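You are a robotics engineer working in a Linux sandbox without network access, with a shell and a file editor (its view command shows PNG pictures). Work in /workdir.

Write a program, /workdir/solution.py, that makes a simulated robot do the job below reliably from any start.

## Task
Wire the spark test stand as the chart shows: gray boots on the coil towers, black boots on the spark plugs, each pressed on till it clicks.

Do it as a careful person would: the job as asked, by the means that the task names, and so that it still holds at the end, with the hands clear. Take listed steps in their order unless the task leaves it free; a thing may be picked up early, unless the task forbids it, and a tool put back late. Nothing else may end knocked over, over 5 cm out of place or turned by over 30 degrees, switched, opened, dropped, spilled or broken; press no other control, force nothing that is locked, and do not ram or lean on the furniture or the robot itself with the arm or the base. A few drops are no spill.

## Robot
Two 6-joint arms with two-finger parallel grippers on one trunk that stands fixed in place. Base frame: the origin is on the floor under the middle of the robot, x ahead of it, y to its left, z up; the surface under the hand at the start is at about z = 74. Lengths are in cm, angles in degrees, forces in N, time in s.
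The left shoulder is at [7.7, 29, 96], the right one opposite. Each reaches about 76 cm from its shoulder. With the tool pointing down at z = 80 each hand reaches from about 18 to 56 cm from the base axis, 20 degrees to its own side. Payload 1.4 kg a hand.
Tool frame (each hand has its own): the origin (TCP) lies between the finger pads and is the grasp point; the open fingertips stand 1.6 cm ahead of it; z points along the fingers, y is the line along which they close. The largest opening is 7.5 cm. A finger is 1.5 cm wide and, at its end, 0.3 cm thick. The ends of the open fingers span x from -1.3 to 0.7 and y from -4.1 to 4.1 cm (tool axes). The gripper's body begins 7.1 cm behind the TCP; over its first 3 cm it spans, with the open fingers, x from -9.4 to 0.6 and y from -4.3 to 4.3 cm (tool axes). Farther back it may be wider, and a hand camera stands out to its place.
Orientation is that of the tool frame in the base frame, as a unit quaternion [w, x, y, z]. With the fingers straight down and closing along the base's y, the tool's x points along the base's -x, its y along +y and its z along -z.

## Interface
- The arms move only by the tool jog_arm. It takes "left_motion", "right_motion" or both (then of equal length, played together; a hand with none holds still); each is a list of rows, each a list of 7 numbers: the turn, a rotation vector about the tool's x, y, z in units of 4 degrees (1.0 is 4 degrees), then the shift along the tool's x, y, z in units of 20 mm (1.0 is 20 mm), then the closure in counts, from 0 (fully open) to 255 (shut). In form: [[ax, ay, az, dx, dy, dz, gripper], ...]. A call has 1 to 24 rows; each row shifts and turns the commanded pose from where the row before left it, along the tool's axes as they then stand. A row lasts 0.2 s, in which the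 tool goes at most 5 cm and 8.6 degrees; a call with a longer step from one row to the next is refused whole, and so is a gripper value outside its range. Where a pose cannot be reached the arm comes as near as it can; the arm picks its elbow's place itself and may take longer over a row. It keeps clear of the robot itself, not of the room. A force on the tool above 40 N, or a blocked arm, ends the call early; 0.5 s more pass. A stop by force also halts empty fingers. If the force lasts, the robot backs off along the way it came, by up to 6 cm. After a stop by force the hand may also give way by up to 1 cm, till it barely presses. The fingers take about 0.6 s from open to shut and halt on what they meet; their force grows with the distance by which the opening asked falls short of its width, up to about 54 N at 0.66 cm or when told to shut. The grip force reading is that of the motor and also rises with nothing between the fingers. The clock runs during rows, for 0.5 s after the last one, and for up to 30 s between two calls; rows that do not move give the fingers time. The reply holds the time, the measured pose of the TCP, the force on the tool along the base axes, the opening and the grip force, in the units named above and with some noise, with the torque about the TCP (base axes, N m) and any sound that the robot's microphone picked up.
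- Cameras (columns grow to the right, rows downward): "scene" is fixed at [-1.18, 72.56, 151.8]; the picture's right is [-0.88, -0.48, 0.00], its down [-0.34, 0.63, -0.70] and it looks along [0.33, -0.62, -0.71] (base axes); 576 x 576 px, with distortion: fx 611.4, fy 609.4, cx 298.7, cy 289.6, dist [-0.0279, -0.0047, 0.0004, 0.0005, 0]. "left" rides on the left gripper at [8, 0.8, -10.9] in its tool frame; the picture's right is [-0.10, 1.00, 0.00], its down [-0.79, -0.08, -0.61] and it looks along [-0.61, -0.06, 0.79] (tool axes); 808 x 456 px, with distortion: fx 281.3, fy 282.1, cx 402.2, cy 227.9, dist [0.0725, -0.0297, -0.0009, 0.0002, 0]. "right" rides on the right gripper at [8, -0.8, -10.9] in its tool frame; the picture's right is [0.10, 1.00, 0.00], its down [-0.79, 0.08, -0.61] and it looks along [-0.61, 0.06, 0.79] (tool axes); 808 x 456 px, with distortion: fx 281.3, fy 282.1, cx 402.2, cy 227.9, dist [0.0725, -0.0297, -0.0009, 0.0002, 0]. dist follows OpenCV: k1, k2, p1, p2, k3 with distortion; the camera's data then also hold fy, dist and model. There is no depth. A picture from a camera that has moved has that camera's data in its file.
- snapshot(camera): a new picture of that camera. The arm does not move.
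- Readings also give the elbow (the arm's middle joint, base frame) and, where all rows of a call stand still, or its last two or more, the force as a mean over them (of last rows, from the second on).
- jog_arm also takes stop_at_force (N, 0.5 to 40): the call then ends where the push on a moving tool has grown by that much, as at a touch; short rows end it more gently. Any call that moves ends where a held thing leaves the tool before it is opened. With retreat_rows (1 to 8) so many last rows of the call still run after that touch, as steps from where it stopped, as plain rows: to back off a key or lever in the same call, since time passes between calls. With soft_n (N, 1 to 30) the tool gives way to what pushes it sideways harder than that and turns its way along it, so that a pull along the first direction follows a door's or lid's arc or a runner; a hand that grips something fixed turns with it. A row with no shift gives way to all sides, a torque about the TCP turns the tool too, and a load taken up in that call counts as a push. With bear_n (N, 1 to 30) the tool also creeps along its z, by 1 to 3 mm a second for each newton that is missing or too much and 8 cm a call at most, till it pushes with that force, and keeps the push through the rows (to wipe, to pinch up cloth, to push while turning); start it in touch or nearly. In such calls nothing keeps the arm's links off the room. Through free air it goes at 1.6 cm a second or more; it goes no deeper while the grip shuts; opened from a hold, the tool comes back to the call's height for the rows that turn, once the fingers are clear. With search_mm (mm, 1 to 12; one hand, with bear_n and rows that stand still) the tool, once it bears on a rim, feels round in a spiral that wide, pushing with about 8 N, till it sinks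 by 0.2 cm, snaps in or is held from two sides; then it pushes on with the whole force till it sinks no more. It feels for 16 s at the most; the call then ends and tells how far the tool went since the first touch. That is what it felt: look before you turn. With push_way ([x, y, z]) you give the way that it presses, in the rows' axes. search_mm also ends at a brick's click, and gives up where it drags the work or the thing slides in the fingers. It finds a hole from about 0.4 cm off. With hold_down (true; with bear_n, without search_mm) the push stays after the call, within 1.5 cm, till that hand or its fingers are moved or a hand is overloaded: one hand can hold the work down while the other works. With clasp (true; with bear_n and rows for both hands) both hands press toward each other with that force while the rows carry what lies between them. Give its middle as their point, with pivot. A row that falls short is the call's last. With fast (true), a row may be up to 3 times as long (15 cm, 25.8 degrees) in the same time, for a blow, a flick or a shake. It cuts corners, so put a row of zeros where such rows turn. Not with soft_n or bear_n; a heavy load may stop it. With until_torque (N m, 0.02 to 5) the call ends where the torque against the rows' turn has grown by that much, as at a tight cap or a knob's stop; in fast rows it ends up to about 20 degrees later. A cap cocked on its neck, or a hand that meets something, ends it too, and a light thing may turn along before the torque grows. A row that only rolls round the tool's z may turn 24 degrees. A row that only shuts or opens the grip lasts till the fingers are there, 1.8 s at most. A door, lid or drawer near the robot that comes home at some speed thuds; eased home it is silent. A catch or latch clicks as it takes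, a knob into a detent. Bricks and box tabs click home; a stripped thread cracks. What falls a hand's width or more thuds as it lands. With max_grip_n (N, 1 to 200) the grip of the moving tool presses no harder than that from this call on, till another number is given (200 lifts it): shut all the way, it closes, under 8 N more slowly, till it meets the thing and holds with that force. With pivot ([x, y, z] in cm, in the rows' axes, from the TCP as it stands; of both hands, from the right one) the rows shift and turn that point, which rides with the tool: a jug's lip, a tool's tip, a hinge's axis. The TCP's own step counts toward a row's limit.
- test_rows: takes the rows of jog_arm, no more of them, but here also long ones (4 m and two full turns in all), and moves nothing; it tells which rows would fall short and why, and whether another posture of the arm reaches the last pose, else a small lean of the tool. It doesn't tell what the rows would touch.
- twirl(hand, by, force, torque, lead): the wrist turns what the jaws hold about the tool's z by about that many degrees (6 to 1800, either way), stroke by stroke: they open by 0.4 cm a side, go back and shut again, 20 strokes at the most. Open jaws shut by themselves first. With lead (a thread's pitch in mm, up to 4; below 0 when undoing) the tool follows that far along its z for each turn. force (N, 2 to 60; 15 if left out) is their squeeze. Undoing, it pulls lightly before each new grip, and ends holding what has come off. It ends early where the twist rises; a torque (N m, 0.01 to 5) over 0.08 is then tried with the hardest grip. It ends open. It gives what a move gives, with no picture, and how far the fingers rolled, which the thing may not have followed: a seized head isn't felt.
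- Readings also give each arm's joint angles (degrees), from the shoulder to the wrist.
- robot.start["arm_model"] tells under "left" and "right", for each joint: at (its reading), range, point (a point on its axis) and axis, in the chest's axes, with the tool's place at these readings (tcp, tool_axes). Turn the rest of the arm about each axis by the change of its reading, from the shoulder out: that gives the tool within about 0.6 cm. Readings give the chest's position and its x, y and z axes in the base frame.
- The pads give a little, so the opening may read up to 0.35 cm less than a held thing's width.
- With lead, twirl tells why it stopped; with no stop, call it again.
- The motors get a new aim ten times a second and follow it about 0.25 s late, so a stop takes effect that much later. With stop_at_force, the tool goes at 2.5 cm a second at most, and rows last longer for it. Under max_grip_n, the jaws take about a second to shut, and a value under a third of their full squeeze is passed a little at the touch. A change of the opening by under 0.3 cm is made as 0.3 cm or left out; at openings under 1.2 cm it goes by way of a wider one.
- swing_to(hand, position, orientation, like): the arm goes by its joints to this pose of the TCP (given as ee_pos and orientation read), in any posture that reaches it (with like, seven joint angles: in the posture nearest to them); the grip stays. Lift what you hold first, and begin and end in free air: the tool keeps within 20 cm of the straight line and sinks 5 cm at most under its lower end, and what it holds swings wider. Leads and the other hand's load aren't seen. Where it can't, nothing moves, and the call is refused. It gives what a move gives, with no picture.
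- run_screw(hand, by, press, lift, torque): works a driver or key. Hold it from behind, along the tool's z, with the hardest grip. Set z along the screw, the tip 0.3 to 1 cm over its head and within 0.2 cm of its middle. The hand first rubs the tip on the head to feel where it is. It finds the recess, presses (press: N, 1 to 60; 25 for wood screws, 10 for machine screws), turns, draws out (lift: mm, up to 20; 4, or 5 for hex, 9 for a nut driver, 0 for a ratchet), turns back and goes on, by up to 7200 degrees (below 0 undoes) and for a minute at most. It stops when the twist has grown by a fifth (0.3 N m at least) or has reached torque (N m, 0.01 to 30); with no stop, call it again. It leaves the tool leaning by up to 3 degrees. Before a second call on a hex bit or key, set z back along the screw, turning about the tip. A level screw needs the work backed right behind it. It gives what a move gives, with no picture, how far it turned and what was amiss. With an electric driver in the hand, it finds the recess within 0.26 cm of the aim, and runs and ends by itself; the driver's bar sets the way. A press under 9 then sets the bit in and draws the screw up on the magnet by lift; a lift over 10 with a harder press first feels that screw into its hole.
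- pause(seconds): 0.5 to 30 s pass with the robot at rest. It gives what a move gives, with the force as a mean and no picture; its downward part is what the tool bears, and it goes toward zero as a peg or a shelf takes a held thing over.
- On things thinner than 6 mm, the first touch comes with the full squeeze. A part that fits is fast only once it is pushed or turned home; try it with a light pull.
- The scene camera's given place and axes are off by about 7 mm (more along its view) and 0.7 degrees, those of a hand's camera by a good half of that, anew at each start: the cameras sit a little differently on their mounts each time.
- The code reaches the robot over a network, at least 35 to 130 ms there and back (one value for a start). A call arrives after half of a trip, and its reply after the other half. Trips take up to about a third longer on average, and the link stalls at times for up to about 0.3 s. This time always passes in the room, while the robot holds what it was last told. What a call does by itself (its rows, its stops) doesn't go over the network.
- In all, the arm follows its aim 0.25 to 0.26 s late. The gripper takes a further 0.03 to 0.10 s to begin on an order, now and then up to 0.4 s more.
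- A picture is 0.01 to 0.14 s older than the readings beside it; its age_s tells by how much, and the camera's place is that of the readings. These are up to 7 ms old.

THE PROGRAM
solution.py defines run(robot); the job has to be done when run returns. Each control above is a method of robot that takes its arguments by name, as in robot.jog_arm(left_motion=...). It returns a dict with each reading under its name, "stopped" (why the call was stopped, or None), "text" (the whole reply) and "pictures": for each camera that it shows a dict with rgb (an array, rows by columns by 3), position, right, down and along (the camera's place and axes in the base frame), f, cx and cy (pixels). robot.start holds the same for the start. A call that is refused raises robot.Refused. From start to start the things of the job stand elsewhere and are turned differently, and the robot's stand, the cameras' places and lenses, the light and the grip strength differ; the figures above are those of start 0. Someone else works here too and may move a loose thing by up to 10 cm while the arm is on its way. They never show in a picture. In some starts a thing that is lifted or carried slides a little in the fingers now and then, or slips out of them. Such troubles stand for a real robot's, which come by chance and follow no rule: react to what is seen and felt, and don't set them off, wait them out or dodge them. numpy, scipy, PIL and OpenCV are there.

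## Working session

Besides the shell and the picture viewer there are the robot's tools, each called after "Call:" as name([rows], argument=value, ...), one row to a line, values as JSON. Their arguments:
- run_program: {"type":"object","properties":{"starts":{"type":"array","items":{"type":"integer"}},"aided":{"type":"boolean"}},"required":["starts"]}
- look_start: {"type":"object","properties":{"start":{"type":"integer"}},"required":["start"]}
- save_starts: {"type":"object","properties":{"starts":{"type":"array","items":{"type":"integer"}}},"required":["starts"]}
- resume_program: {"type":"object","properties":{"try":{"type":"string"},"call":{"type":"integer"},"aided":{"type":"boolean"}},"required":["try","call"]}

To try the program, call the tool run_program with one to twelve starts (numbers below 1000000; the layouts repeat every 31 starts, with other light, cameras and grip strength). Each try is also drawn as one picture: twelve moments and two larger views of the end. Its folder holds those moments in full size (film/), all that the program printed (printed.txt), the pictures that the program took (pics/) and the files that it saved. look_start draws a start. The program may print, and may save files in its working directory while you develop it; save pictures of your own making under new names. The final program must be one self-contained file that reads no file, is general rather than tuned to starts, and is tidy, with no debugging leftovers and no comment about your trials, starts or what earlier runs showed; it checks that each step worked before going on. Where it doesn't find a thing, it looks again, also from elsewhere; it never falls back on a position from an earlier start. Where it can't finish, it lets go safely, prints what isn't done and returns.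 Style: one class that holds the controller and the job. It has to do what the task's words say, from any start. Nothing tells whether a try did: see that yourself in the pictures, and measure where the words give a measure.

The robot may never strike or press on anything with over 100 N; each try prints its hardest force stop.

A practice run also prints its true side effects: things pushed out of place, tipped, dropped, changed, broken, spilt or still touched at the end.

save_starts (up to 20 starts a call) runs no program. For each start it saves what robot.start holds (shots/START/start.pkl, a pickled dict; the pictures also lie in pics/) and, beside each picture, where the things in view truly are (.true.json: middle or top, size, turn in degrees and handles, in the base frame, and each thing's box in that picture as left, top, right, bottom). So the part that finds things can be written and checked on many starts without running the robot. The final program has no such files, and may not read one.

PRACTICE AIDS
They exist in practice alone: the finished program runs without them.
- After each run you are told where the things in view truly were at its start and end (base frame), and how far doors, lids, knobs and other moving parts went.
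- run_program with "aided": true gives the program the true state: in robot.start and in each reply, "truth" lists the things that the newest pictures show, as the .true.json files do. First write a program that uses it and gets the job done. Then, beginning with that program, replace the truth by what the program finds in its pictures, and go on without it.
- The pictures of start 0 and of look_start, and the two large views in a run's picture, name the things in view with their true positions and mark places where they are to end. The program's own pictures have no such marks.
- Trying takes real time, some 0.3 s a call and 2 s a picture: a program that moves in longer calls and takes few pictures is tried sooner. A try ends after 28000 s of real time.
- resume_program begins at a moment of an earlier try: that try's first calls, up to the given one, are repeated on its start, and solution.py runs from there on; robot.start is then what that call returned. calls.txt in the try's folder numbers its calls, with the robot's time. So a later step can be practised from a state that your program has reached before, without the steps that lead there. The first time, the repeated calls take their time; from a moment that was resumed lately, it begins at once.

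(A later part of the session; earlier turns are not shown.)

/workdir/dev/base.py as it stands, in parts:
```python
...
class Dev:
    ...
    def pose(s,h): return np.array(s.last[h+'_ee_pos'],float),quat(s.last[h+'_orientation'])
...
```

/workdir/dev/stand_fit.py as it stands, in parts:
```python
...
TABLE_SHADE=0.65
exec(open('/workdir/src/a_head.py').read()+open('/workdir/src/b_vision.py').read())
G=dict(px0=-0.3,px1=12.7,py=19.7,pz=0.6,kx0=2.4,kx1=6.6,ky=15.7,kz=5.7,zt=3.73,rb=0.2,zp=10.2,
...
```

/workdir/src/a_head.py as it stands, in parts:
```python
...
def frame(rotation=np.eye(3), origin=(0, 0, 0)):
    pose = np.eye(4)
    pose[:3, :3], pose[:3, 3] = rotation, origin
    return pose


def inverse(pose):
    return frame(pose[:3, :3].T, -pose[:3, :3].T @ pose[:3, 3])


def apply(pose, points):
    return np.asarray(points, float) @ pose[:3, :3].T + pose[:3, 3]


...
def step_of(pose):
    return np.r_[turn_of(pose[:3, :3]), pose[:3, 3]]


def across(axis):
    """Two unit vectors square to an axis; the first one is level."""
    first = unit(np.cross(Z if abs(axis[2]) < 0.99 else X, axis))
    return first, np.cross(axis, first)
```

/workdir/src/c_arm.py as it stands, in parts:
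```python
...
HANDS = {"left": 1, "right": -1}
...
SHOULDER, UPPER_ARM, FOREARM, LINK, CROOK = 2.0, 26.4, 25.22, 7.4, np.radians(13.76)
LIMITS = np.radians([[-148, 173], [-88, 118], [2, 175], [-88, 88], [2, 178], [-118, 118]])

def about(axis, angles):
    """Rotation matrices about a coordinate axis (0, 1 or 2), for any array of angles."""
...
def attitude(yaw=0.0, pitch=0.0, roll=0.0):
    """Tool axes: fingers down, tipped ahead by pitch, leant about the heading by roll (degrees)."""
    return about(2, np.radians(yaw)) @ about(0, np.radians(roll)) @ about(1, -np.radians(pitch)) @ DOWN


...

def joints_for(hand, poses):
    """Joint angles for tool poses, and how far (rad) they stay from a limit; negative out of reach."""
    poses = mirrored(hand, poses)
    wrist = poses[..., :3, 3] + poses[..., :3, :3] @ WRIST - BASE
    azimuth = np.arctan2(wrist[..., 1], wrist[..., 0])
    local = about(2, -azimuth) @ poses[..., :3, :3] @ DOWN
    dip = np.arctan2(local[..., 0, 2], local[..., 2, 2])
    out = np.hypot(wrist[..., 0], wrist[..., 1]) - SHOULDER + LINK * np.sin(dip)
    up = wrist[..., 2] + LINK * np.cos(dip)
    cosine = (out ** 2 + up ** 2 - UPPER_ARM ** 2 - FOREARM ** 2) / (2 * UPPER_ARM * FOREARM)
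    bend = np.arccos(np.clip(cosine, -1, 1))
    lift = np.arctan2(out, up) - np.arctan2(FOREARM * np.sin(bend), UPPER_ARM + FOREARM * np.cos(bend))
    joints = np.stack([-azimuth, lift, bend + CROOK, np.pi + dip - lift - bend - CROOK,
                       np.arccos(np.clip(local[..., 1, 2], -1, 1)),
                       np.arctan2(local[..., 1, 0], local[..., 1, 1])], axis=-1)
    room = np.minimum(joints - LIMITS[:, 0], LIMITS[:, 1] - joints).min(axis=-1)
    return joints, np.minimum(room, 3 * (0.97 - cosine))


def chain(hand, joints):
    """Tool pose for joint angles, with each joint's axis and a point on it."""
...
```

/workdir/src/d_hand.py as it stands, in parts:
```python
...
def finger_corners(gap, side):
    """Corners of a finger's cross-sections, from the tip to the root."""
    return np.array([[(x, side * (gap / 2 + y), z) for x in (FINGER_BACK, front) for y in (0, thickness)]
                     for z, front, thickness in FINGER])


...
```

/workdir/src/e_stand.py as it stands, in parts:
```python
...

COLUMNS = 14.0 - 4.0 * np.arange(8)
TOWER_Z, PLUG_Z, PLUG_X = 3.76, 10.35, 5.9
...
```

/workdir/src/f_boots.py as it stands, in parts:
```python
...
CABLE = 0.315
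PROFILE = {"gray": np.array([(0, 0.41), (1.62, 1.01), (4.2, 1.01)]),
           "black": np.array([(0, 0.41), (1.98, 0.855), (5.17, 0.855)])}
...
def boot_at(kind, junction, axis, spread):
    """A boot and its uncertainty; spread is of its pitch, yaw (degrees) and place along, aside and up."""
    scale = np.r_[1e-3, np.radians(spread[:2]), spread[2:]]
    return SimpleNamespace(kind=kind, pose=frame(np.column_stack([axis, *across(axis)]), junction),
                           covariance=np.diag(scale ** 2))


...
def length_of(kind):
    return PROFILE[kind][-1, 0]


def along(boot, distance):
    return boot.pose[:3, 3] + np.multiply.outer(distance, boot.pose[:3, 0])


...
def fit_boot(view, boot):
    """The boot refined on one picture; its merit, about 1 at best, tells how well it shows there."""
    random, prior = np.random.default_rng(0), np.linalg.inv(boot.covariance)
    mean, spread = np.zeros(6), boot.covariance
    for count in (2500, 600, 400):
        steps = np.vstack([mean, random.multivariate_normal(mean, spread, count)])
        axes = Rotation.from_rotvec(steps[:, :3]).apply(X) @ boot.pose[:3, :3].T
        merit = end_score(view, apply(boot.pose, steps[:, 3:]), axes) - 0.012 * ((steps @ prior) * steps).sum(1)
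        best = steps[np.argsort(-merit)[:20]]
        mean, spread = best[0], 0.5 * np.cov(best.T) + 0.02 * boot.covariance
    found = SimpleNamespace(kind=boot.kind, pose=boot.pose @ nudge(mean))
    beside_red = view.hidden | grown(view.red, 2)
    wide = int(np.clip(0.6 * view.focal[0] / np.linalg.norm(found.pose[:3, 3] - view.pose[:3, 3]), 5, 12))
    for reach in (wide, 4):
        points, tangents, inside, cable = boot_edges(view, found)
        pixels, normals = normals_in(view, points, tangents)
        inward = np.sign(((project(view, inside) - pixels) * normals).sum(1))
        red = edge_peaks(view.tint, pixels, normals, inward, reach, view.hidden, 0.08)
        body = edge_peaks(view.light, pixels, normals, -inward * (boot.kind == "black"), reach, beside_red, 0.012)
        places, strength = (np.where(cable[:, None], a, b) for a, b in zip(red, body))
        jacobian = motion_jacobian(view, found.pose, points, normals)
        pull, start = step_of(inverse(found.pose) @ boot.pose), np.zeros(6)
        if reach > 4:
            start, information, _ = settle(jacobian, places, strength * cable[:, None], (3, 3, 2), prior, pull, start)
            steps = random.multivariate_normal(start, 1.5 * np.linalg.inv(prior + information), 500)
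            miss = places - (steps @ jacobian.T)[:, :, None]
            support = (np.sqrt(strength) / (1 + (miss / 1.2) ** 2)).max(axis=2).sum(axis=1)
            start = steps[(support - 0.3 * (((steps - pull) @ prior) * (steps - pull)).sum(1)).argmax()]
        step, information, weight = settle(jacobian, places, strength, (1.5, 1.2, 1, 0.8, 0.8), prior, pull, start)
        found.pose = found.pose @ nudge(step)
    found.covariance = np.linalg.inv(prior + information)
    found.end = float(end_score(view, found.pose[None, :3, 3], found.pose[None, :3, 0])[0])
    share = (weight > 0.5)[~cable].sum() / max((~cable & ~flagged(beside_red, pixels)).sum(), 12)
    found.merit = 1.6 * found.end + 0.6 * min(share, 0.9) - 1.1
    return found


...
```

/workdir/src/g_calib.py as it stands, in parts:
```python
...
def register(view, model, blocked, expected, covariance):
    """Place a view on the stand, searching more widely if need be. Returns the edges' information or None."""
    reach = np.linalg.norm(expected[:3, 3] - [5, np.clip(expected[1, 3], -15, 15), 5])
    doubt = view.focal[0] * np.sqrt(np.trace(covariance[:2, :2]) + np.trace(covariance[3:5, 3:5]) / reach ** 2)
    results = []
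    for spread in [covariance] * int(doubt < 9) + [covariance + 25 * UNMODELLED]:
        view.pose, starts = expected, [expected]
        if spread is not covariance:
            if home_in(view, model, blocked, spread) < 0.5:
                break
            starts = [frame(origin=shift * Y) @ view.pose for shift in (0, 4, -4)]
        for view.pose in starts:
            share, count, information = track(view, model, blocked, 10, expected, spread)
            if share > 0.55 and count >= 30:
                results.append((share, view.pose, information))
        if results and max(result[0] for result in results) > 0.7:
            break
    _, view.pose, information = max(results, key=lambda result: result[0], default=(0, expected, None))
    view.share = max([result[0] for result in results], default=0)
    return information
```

View /workdir/dev/z.png

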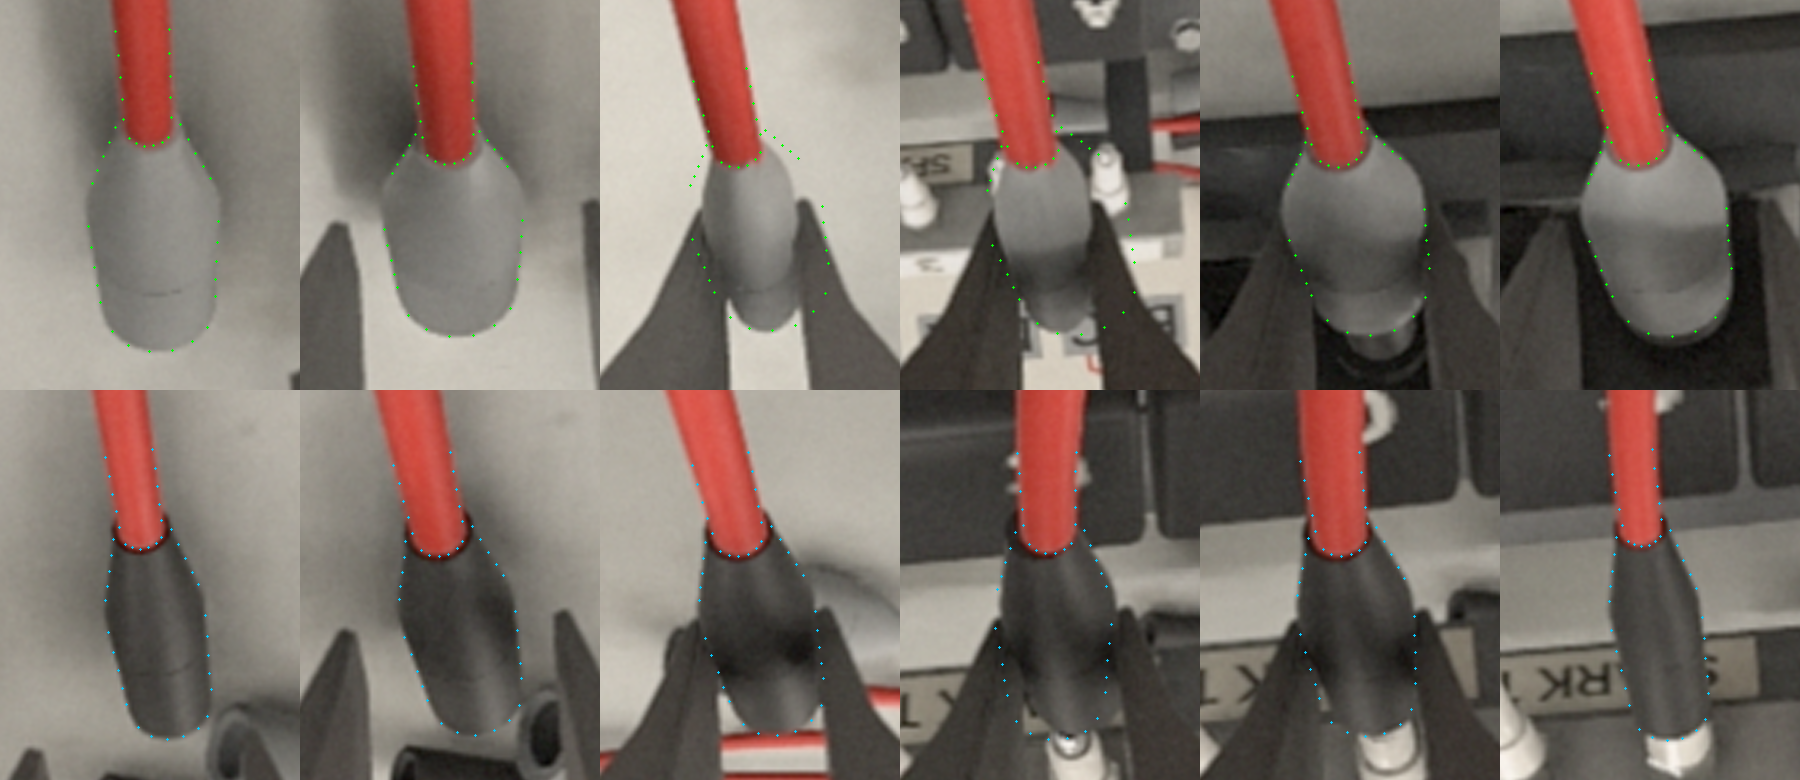

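```bash
cd /workdir; python - <<'E'
s=open('src/f_boots.py').read()
s=s.replace('''    random, prior = np.random.default_rng(0), np.linalg.inv(boot.covariance)
    mean, spread''','''    random, prior = np.random.default_rng(0), np.eye(8) / np.radians(7) ** 2
    prior[:6, :6] = np.linalg.inv(boot.covariance)
    mean, spread''')
s=s.replace("0.012 * ((steps @ prior) * steps).sum(1)","0.012 * ((steps @ prior[:6, :6]) * steps).sum(1)")
s=s.replace('''        pull, start = step_of(inverse(found.pose) @ boot.pose), np.zeros(6)
''','''        bendable = apply(inverse(found.pose), points)[:, :1] < -0.05
        jacobian = np.hstack([jacobian, jacobian[:, 1:3] * bendable])
        pull, start = np.r_[step_of(inverse(found.pose) @ boot.pose), 0, 0], np.zeros(8)
''')
s=s.replace("found.covariance = np.linalg.inv(prior + information)","found.covariance = np.linalg.inv(prior + information)[:6, :6]")
open('src/f_boots.py','w').write(s)
s=open('src/c_arm.py').read()
s=s.replace('''def joints_for(hand, poses):
    """Joint angles for tool poses, and''','''def joints_for(hand, poses, errors=0.0):
    """Joint readings for tool poses, and''')
s=s.replace("local[..., 1, 1])], axis=-1)\n","local[..., 1, 1])], axis=-1) - errors\n")
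s=s.replace("LIMITS = np","STIFFNESS = 100 * np.array([400, 600, 600, 24, 15, 10.0])  # N cm per rad\nLIMITS = np")
s+='''

def yielding(hand, joints, point, force):
    """How far the soft joints must be commanded beyond their angles to exert a force at a point."""
    _, spins, origins = chain(hand, joints)
    return np.cross(spins, point - origins) @ force / STIFFNESS


def joint_path(hand, stops, stride):
    """Joint angles from stop to stop, in steps that shift the tool by a stride at most."""
    path = []
    for start, end in zip(stops, stops[1:]):
        gap = step_of(inverse(chain(hand, start)[0]) @ chain(hand, end)[0])
        count = max(1.25 * np.linalg.norm(gap[3:]) / stride, np.linalg.norm(gap[:3]) / 0.11, abs(end - start).max() / 0.11)
        path += list(np.linspace(start, end, int(count) + 2)[1:])
    return path
'''
open('src/c_arm.py','w').write(s)
s=open('src/a_head.py').read()
s=s.replace('''    pose = np.eye(4)
    pose[:3, :3], pose[:3, 3] = rotation, origin
    return pose''','''    pose = np.tile(np.eye(4), np.broadcast_shapes(np.shape(rotation)[:-2], np.shape(origin)[:-1]) + (1, 1))
    pose[..., :3, :3], pose[..., :3, 3] = rotation, origin
    return pose''')
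open('src/a_head.py','w').write(s)
s=open('src/g_calib.py').read()
s=s.replace("    view.share = max([result[0] for result in results], default=0)\n","").replace("    _, view.pose, information = max","    view.share, view.pose, information = max")
open('src/g_calib.py','w').write(s)
E
cat > src/h_space.py <<'E'


# --------------------------------------------------------------- clearance
# Obstacles are balls (x, y, z, radius) in the stand's frame.

HEIGHTS = np.array([-1.4, 0.0, 1.4, 3.3, 4.5, 5.2, 6.0, 10.2, 10.3])  # above the TCP
FRONTS = np.array([0.75, 2.0, 3.15, 4.85, 6.3, 8.1, 9.7, 9.8, 7.6])  # how far the hand reaches ahead there
THICKNESS = np.array([0.25, 0.5, 0.75, 1.55, 2.1, 2.4, 2.45, 2.45, 1.5])
CAMERA_BOX = np.array([8.85, 0.8, -12.0]) + np.array(list(itertools.product((-1.25, 1.25), repeat=3))) @ np.array(
    [[-0.79, -0.08, -0.61], [-0.1, 1.0, 0.0], [-0.61, -0.06, 0.79]])
PLATFORM = np.array([[-20.0, -42.0, 81.0], [16.0, 42.0, 86.0]])


def row_of_balls(start, end, radius):
    count = int(np.linalg.norm(np.subtract(end, start)) / 0.8) + 2
    return np.c_[np.linspace(start, end, count), np.full(count, radius)]


def stand_balls():
    rows = [((x, -15.4, z), (x, 15.4, z), 0.35) for x, z in ((2.77, 5.25), (2.77, 2.5), (6.37, 5.25))]
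    rows += [((x, -16.5, z), (x, 16.5, z), 0.5) for x in (10.95, 11.95) for z in (9.3, 11.3)]
    rows += [((0.0, -19.2, 0.3), (0.0, 19.2, 0.3), 0.3)]
    for side in (1, -1):
        rows += [((0, side * y, 0.3), (12.6, side * y, 0.3), 0.3) for y in (17.5, 19.2)]
        rows += [((2.77, side * 15.4, z), (6.37, side * 15.4, z), 0.35) for z in (2.5, 5.25)]
        rows += [((11.45, side * 15, 1), (11.45, side * 15, 8.8), 1.15)]
        rows += [((x, side * 18.1, 0.4), (x, side * 18.1, 0.5), 0.75) for x in (1.1, 11.3)]
    for y in COLUMNS:
        rows += [((0.55, y, TOWER_Z), (2, y, TOWER_Z), 0.62), ((6.2, y, PLUG_Z), (6.3, y, PLUG_Z), 0.3),
                 ((6.9, y, PLUG_Z), (8, y, PLUG_Z), 0.47), ((8.7, y, PLUG_Z), (10, y, PLUG_Z), 0.7)]
    return np.vstack([row_of_balls(*row) for row in rows])


def boot_balls(boot, cable=3.0):
    """Balls that fill a boot and a piece of its cable."""
    stations = np.r_[np.arange(-cable, 0, 0.7), np.linspace(0.3, length_of(boot.kind) - 0.7, 6)]
    return np.c_[along(boot, stations), np.interp(stations, *PROFILE[boot.kind].T, left=CABLE)]


def ball_clearance(poses, gap, balls):
    """For each tool pose, about how far the hand stays from the nearest ball."""
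    middle = poses[:, :3, 3].mean(axis=0)
    balls = balls[np.linalg.norm(balls[:, :3] - middle, axis=1) < 19 + np.abs(poses[:, :3, 3] - middle).max()]
    if not len(balls):
        return np.full(len(poses), 9.0)
    local = ((balls[None, :, :3] - poses[:, None, :3, 3]) @ poses[:, :3, :3]).astype(np.float32)
    back, aside, height = local[..., 0], np.abs(local[..., 1]), -local[..., 2]
    outer = np.maximum(gap / 2 + np.interp(height, HEIGHTS, THICKNESS), 4.3 * (height > 6.7) * (height < 10.3))
    hand = np.maximum.reduce([0.72 * (-back - np.interp(height, HEIGHTS, FRONTS)), back - FINGER_BACK, aside - outer,
                              HEIGHTS[0] - height, np.minimum(gap / 2 - aside, 6.7 - height)])
    camera = np.maximum.reduce([np.abs(back - 5.3) - 5.3, aside - 2.2, np.abs(height - 12) - 2])
    return (np.minimum(hand, camera) - balls[:, 3]).min(axis=1)


def hand_corners(poses, hand, gap):
    """The hand's outermost corners at each tool pose, the camera's first."""
    corners = np.vstack([CAMERA_BOX * [1, HANDS[hand], 1], finger_corners(gap, 1).reshape(-1, 3),
                         finger_corners(gap, -1).reshape(-1, 3),
                         list(itertools.product((-9.8, 0.7), (-4.3, 4.3), (-7.1, -10.1))), [(4, 0, -10), (-1, 0, -19)]])
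    return corners @ np.swapaxes(poses[:, :3, :3], 1, 2) + poses[:, None, :3, 3]


def platform_clearance(corners):
    """For each set of corners in the base frame, its distance from the robot's own platform."""
    return np.maximum(PLATFORM[0] - corners, corners - PLATFORM[1]).max(axis=2).min(axis=1)


def shortfall(values, wanted):
    return np.maximum(1 - values / wanted, 0) ** 2


# ------------------------------------------------------------------- grips

OPENING = {"gray": 3.2, "black": 2.9}
STATION = {"gray": 2.7, "black": 3.3}  # where the pads best hold a boot
SEATED = {"gray": 2.2, "black": 2.6}  # how deep a post goes into a boot that has clicked
LEANS = np.radians([0, 7, -7, 14, -14, 22, -22, 32, -32])
ROLLS = frame(about(0, LEANS))


def grip_choices(kind):
    """Tool poses in a boot's frame, and how much each is disliked."""
    pitch, shift, depth = np.array(list(itertools.product(
        (-10, -4, 1, 5, 8, 11, 14, 18, 22, 27, 32, 38, 45), (-0.6, -0.3, 0, 0.3), (0.7, 0.9, 1.1)))).T
    axes = attitude(pitch=pitch)
    pads = np.stack([np.full_like(depth, -0.2), 0 * depth, depth], axis=1)
    origins = (STATION[kind] + shift)[:, None] * X - (axes @ pads[:, :, None])[..., 0]
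    return frame(axes, origins), 0.1 * ((pitch - 17) / 20) ** 2 + 0.5 * shift ** 2 + 1.2 * (depth - 0.7) ** 2


def kind_of(post):
    return "gray" if post in TOWERS else "black"


def tip_of(post):
    if post in TOWERS:
        return np.array([0, COLUMNS[TOWERS.index(post)], TOWER_Z])
    return np.array([PLUG_X, COLUMNS[PLUGS.index(post)], PLUG_Z])


def boot_on(post, depth, spread=(3, 2, 0.3, 0.1, 0.15)):
    return boot_at(kind_of(post), tip_of(post) + (depth - length_of(kind_of(post))) * X, X, spread)


def levelled(boot):
    """A boot's pose, rolled so that its y is level."""
    return frame(np.column_stack([boot.pose[:3, 0], *across(boot.pose[:3, 0])]), boot.pose[:3, 3])


def lifted(poses, lean_axes, height):
    return frame(poses[..., :3, :3], poses[..., :3, 3] + height * lean_axes[..., :3, 2])
E
sed -i 's/^COLUMNS = 14.0/TOWERS, PLUGS = "ABCDEFGH", "12345678"\nCOLUMNS = 14.0/' src/e_stand.py
```

```text
(no output)
```

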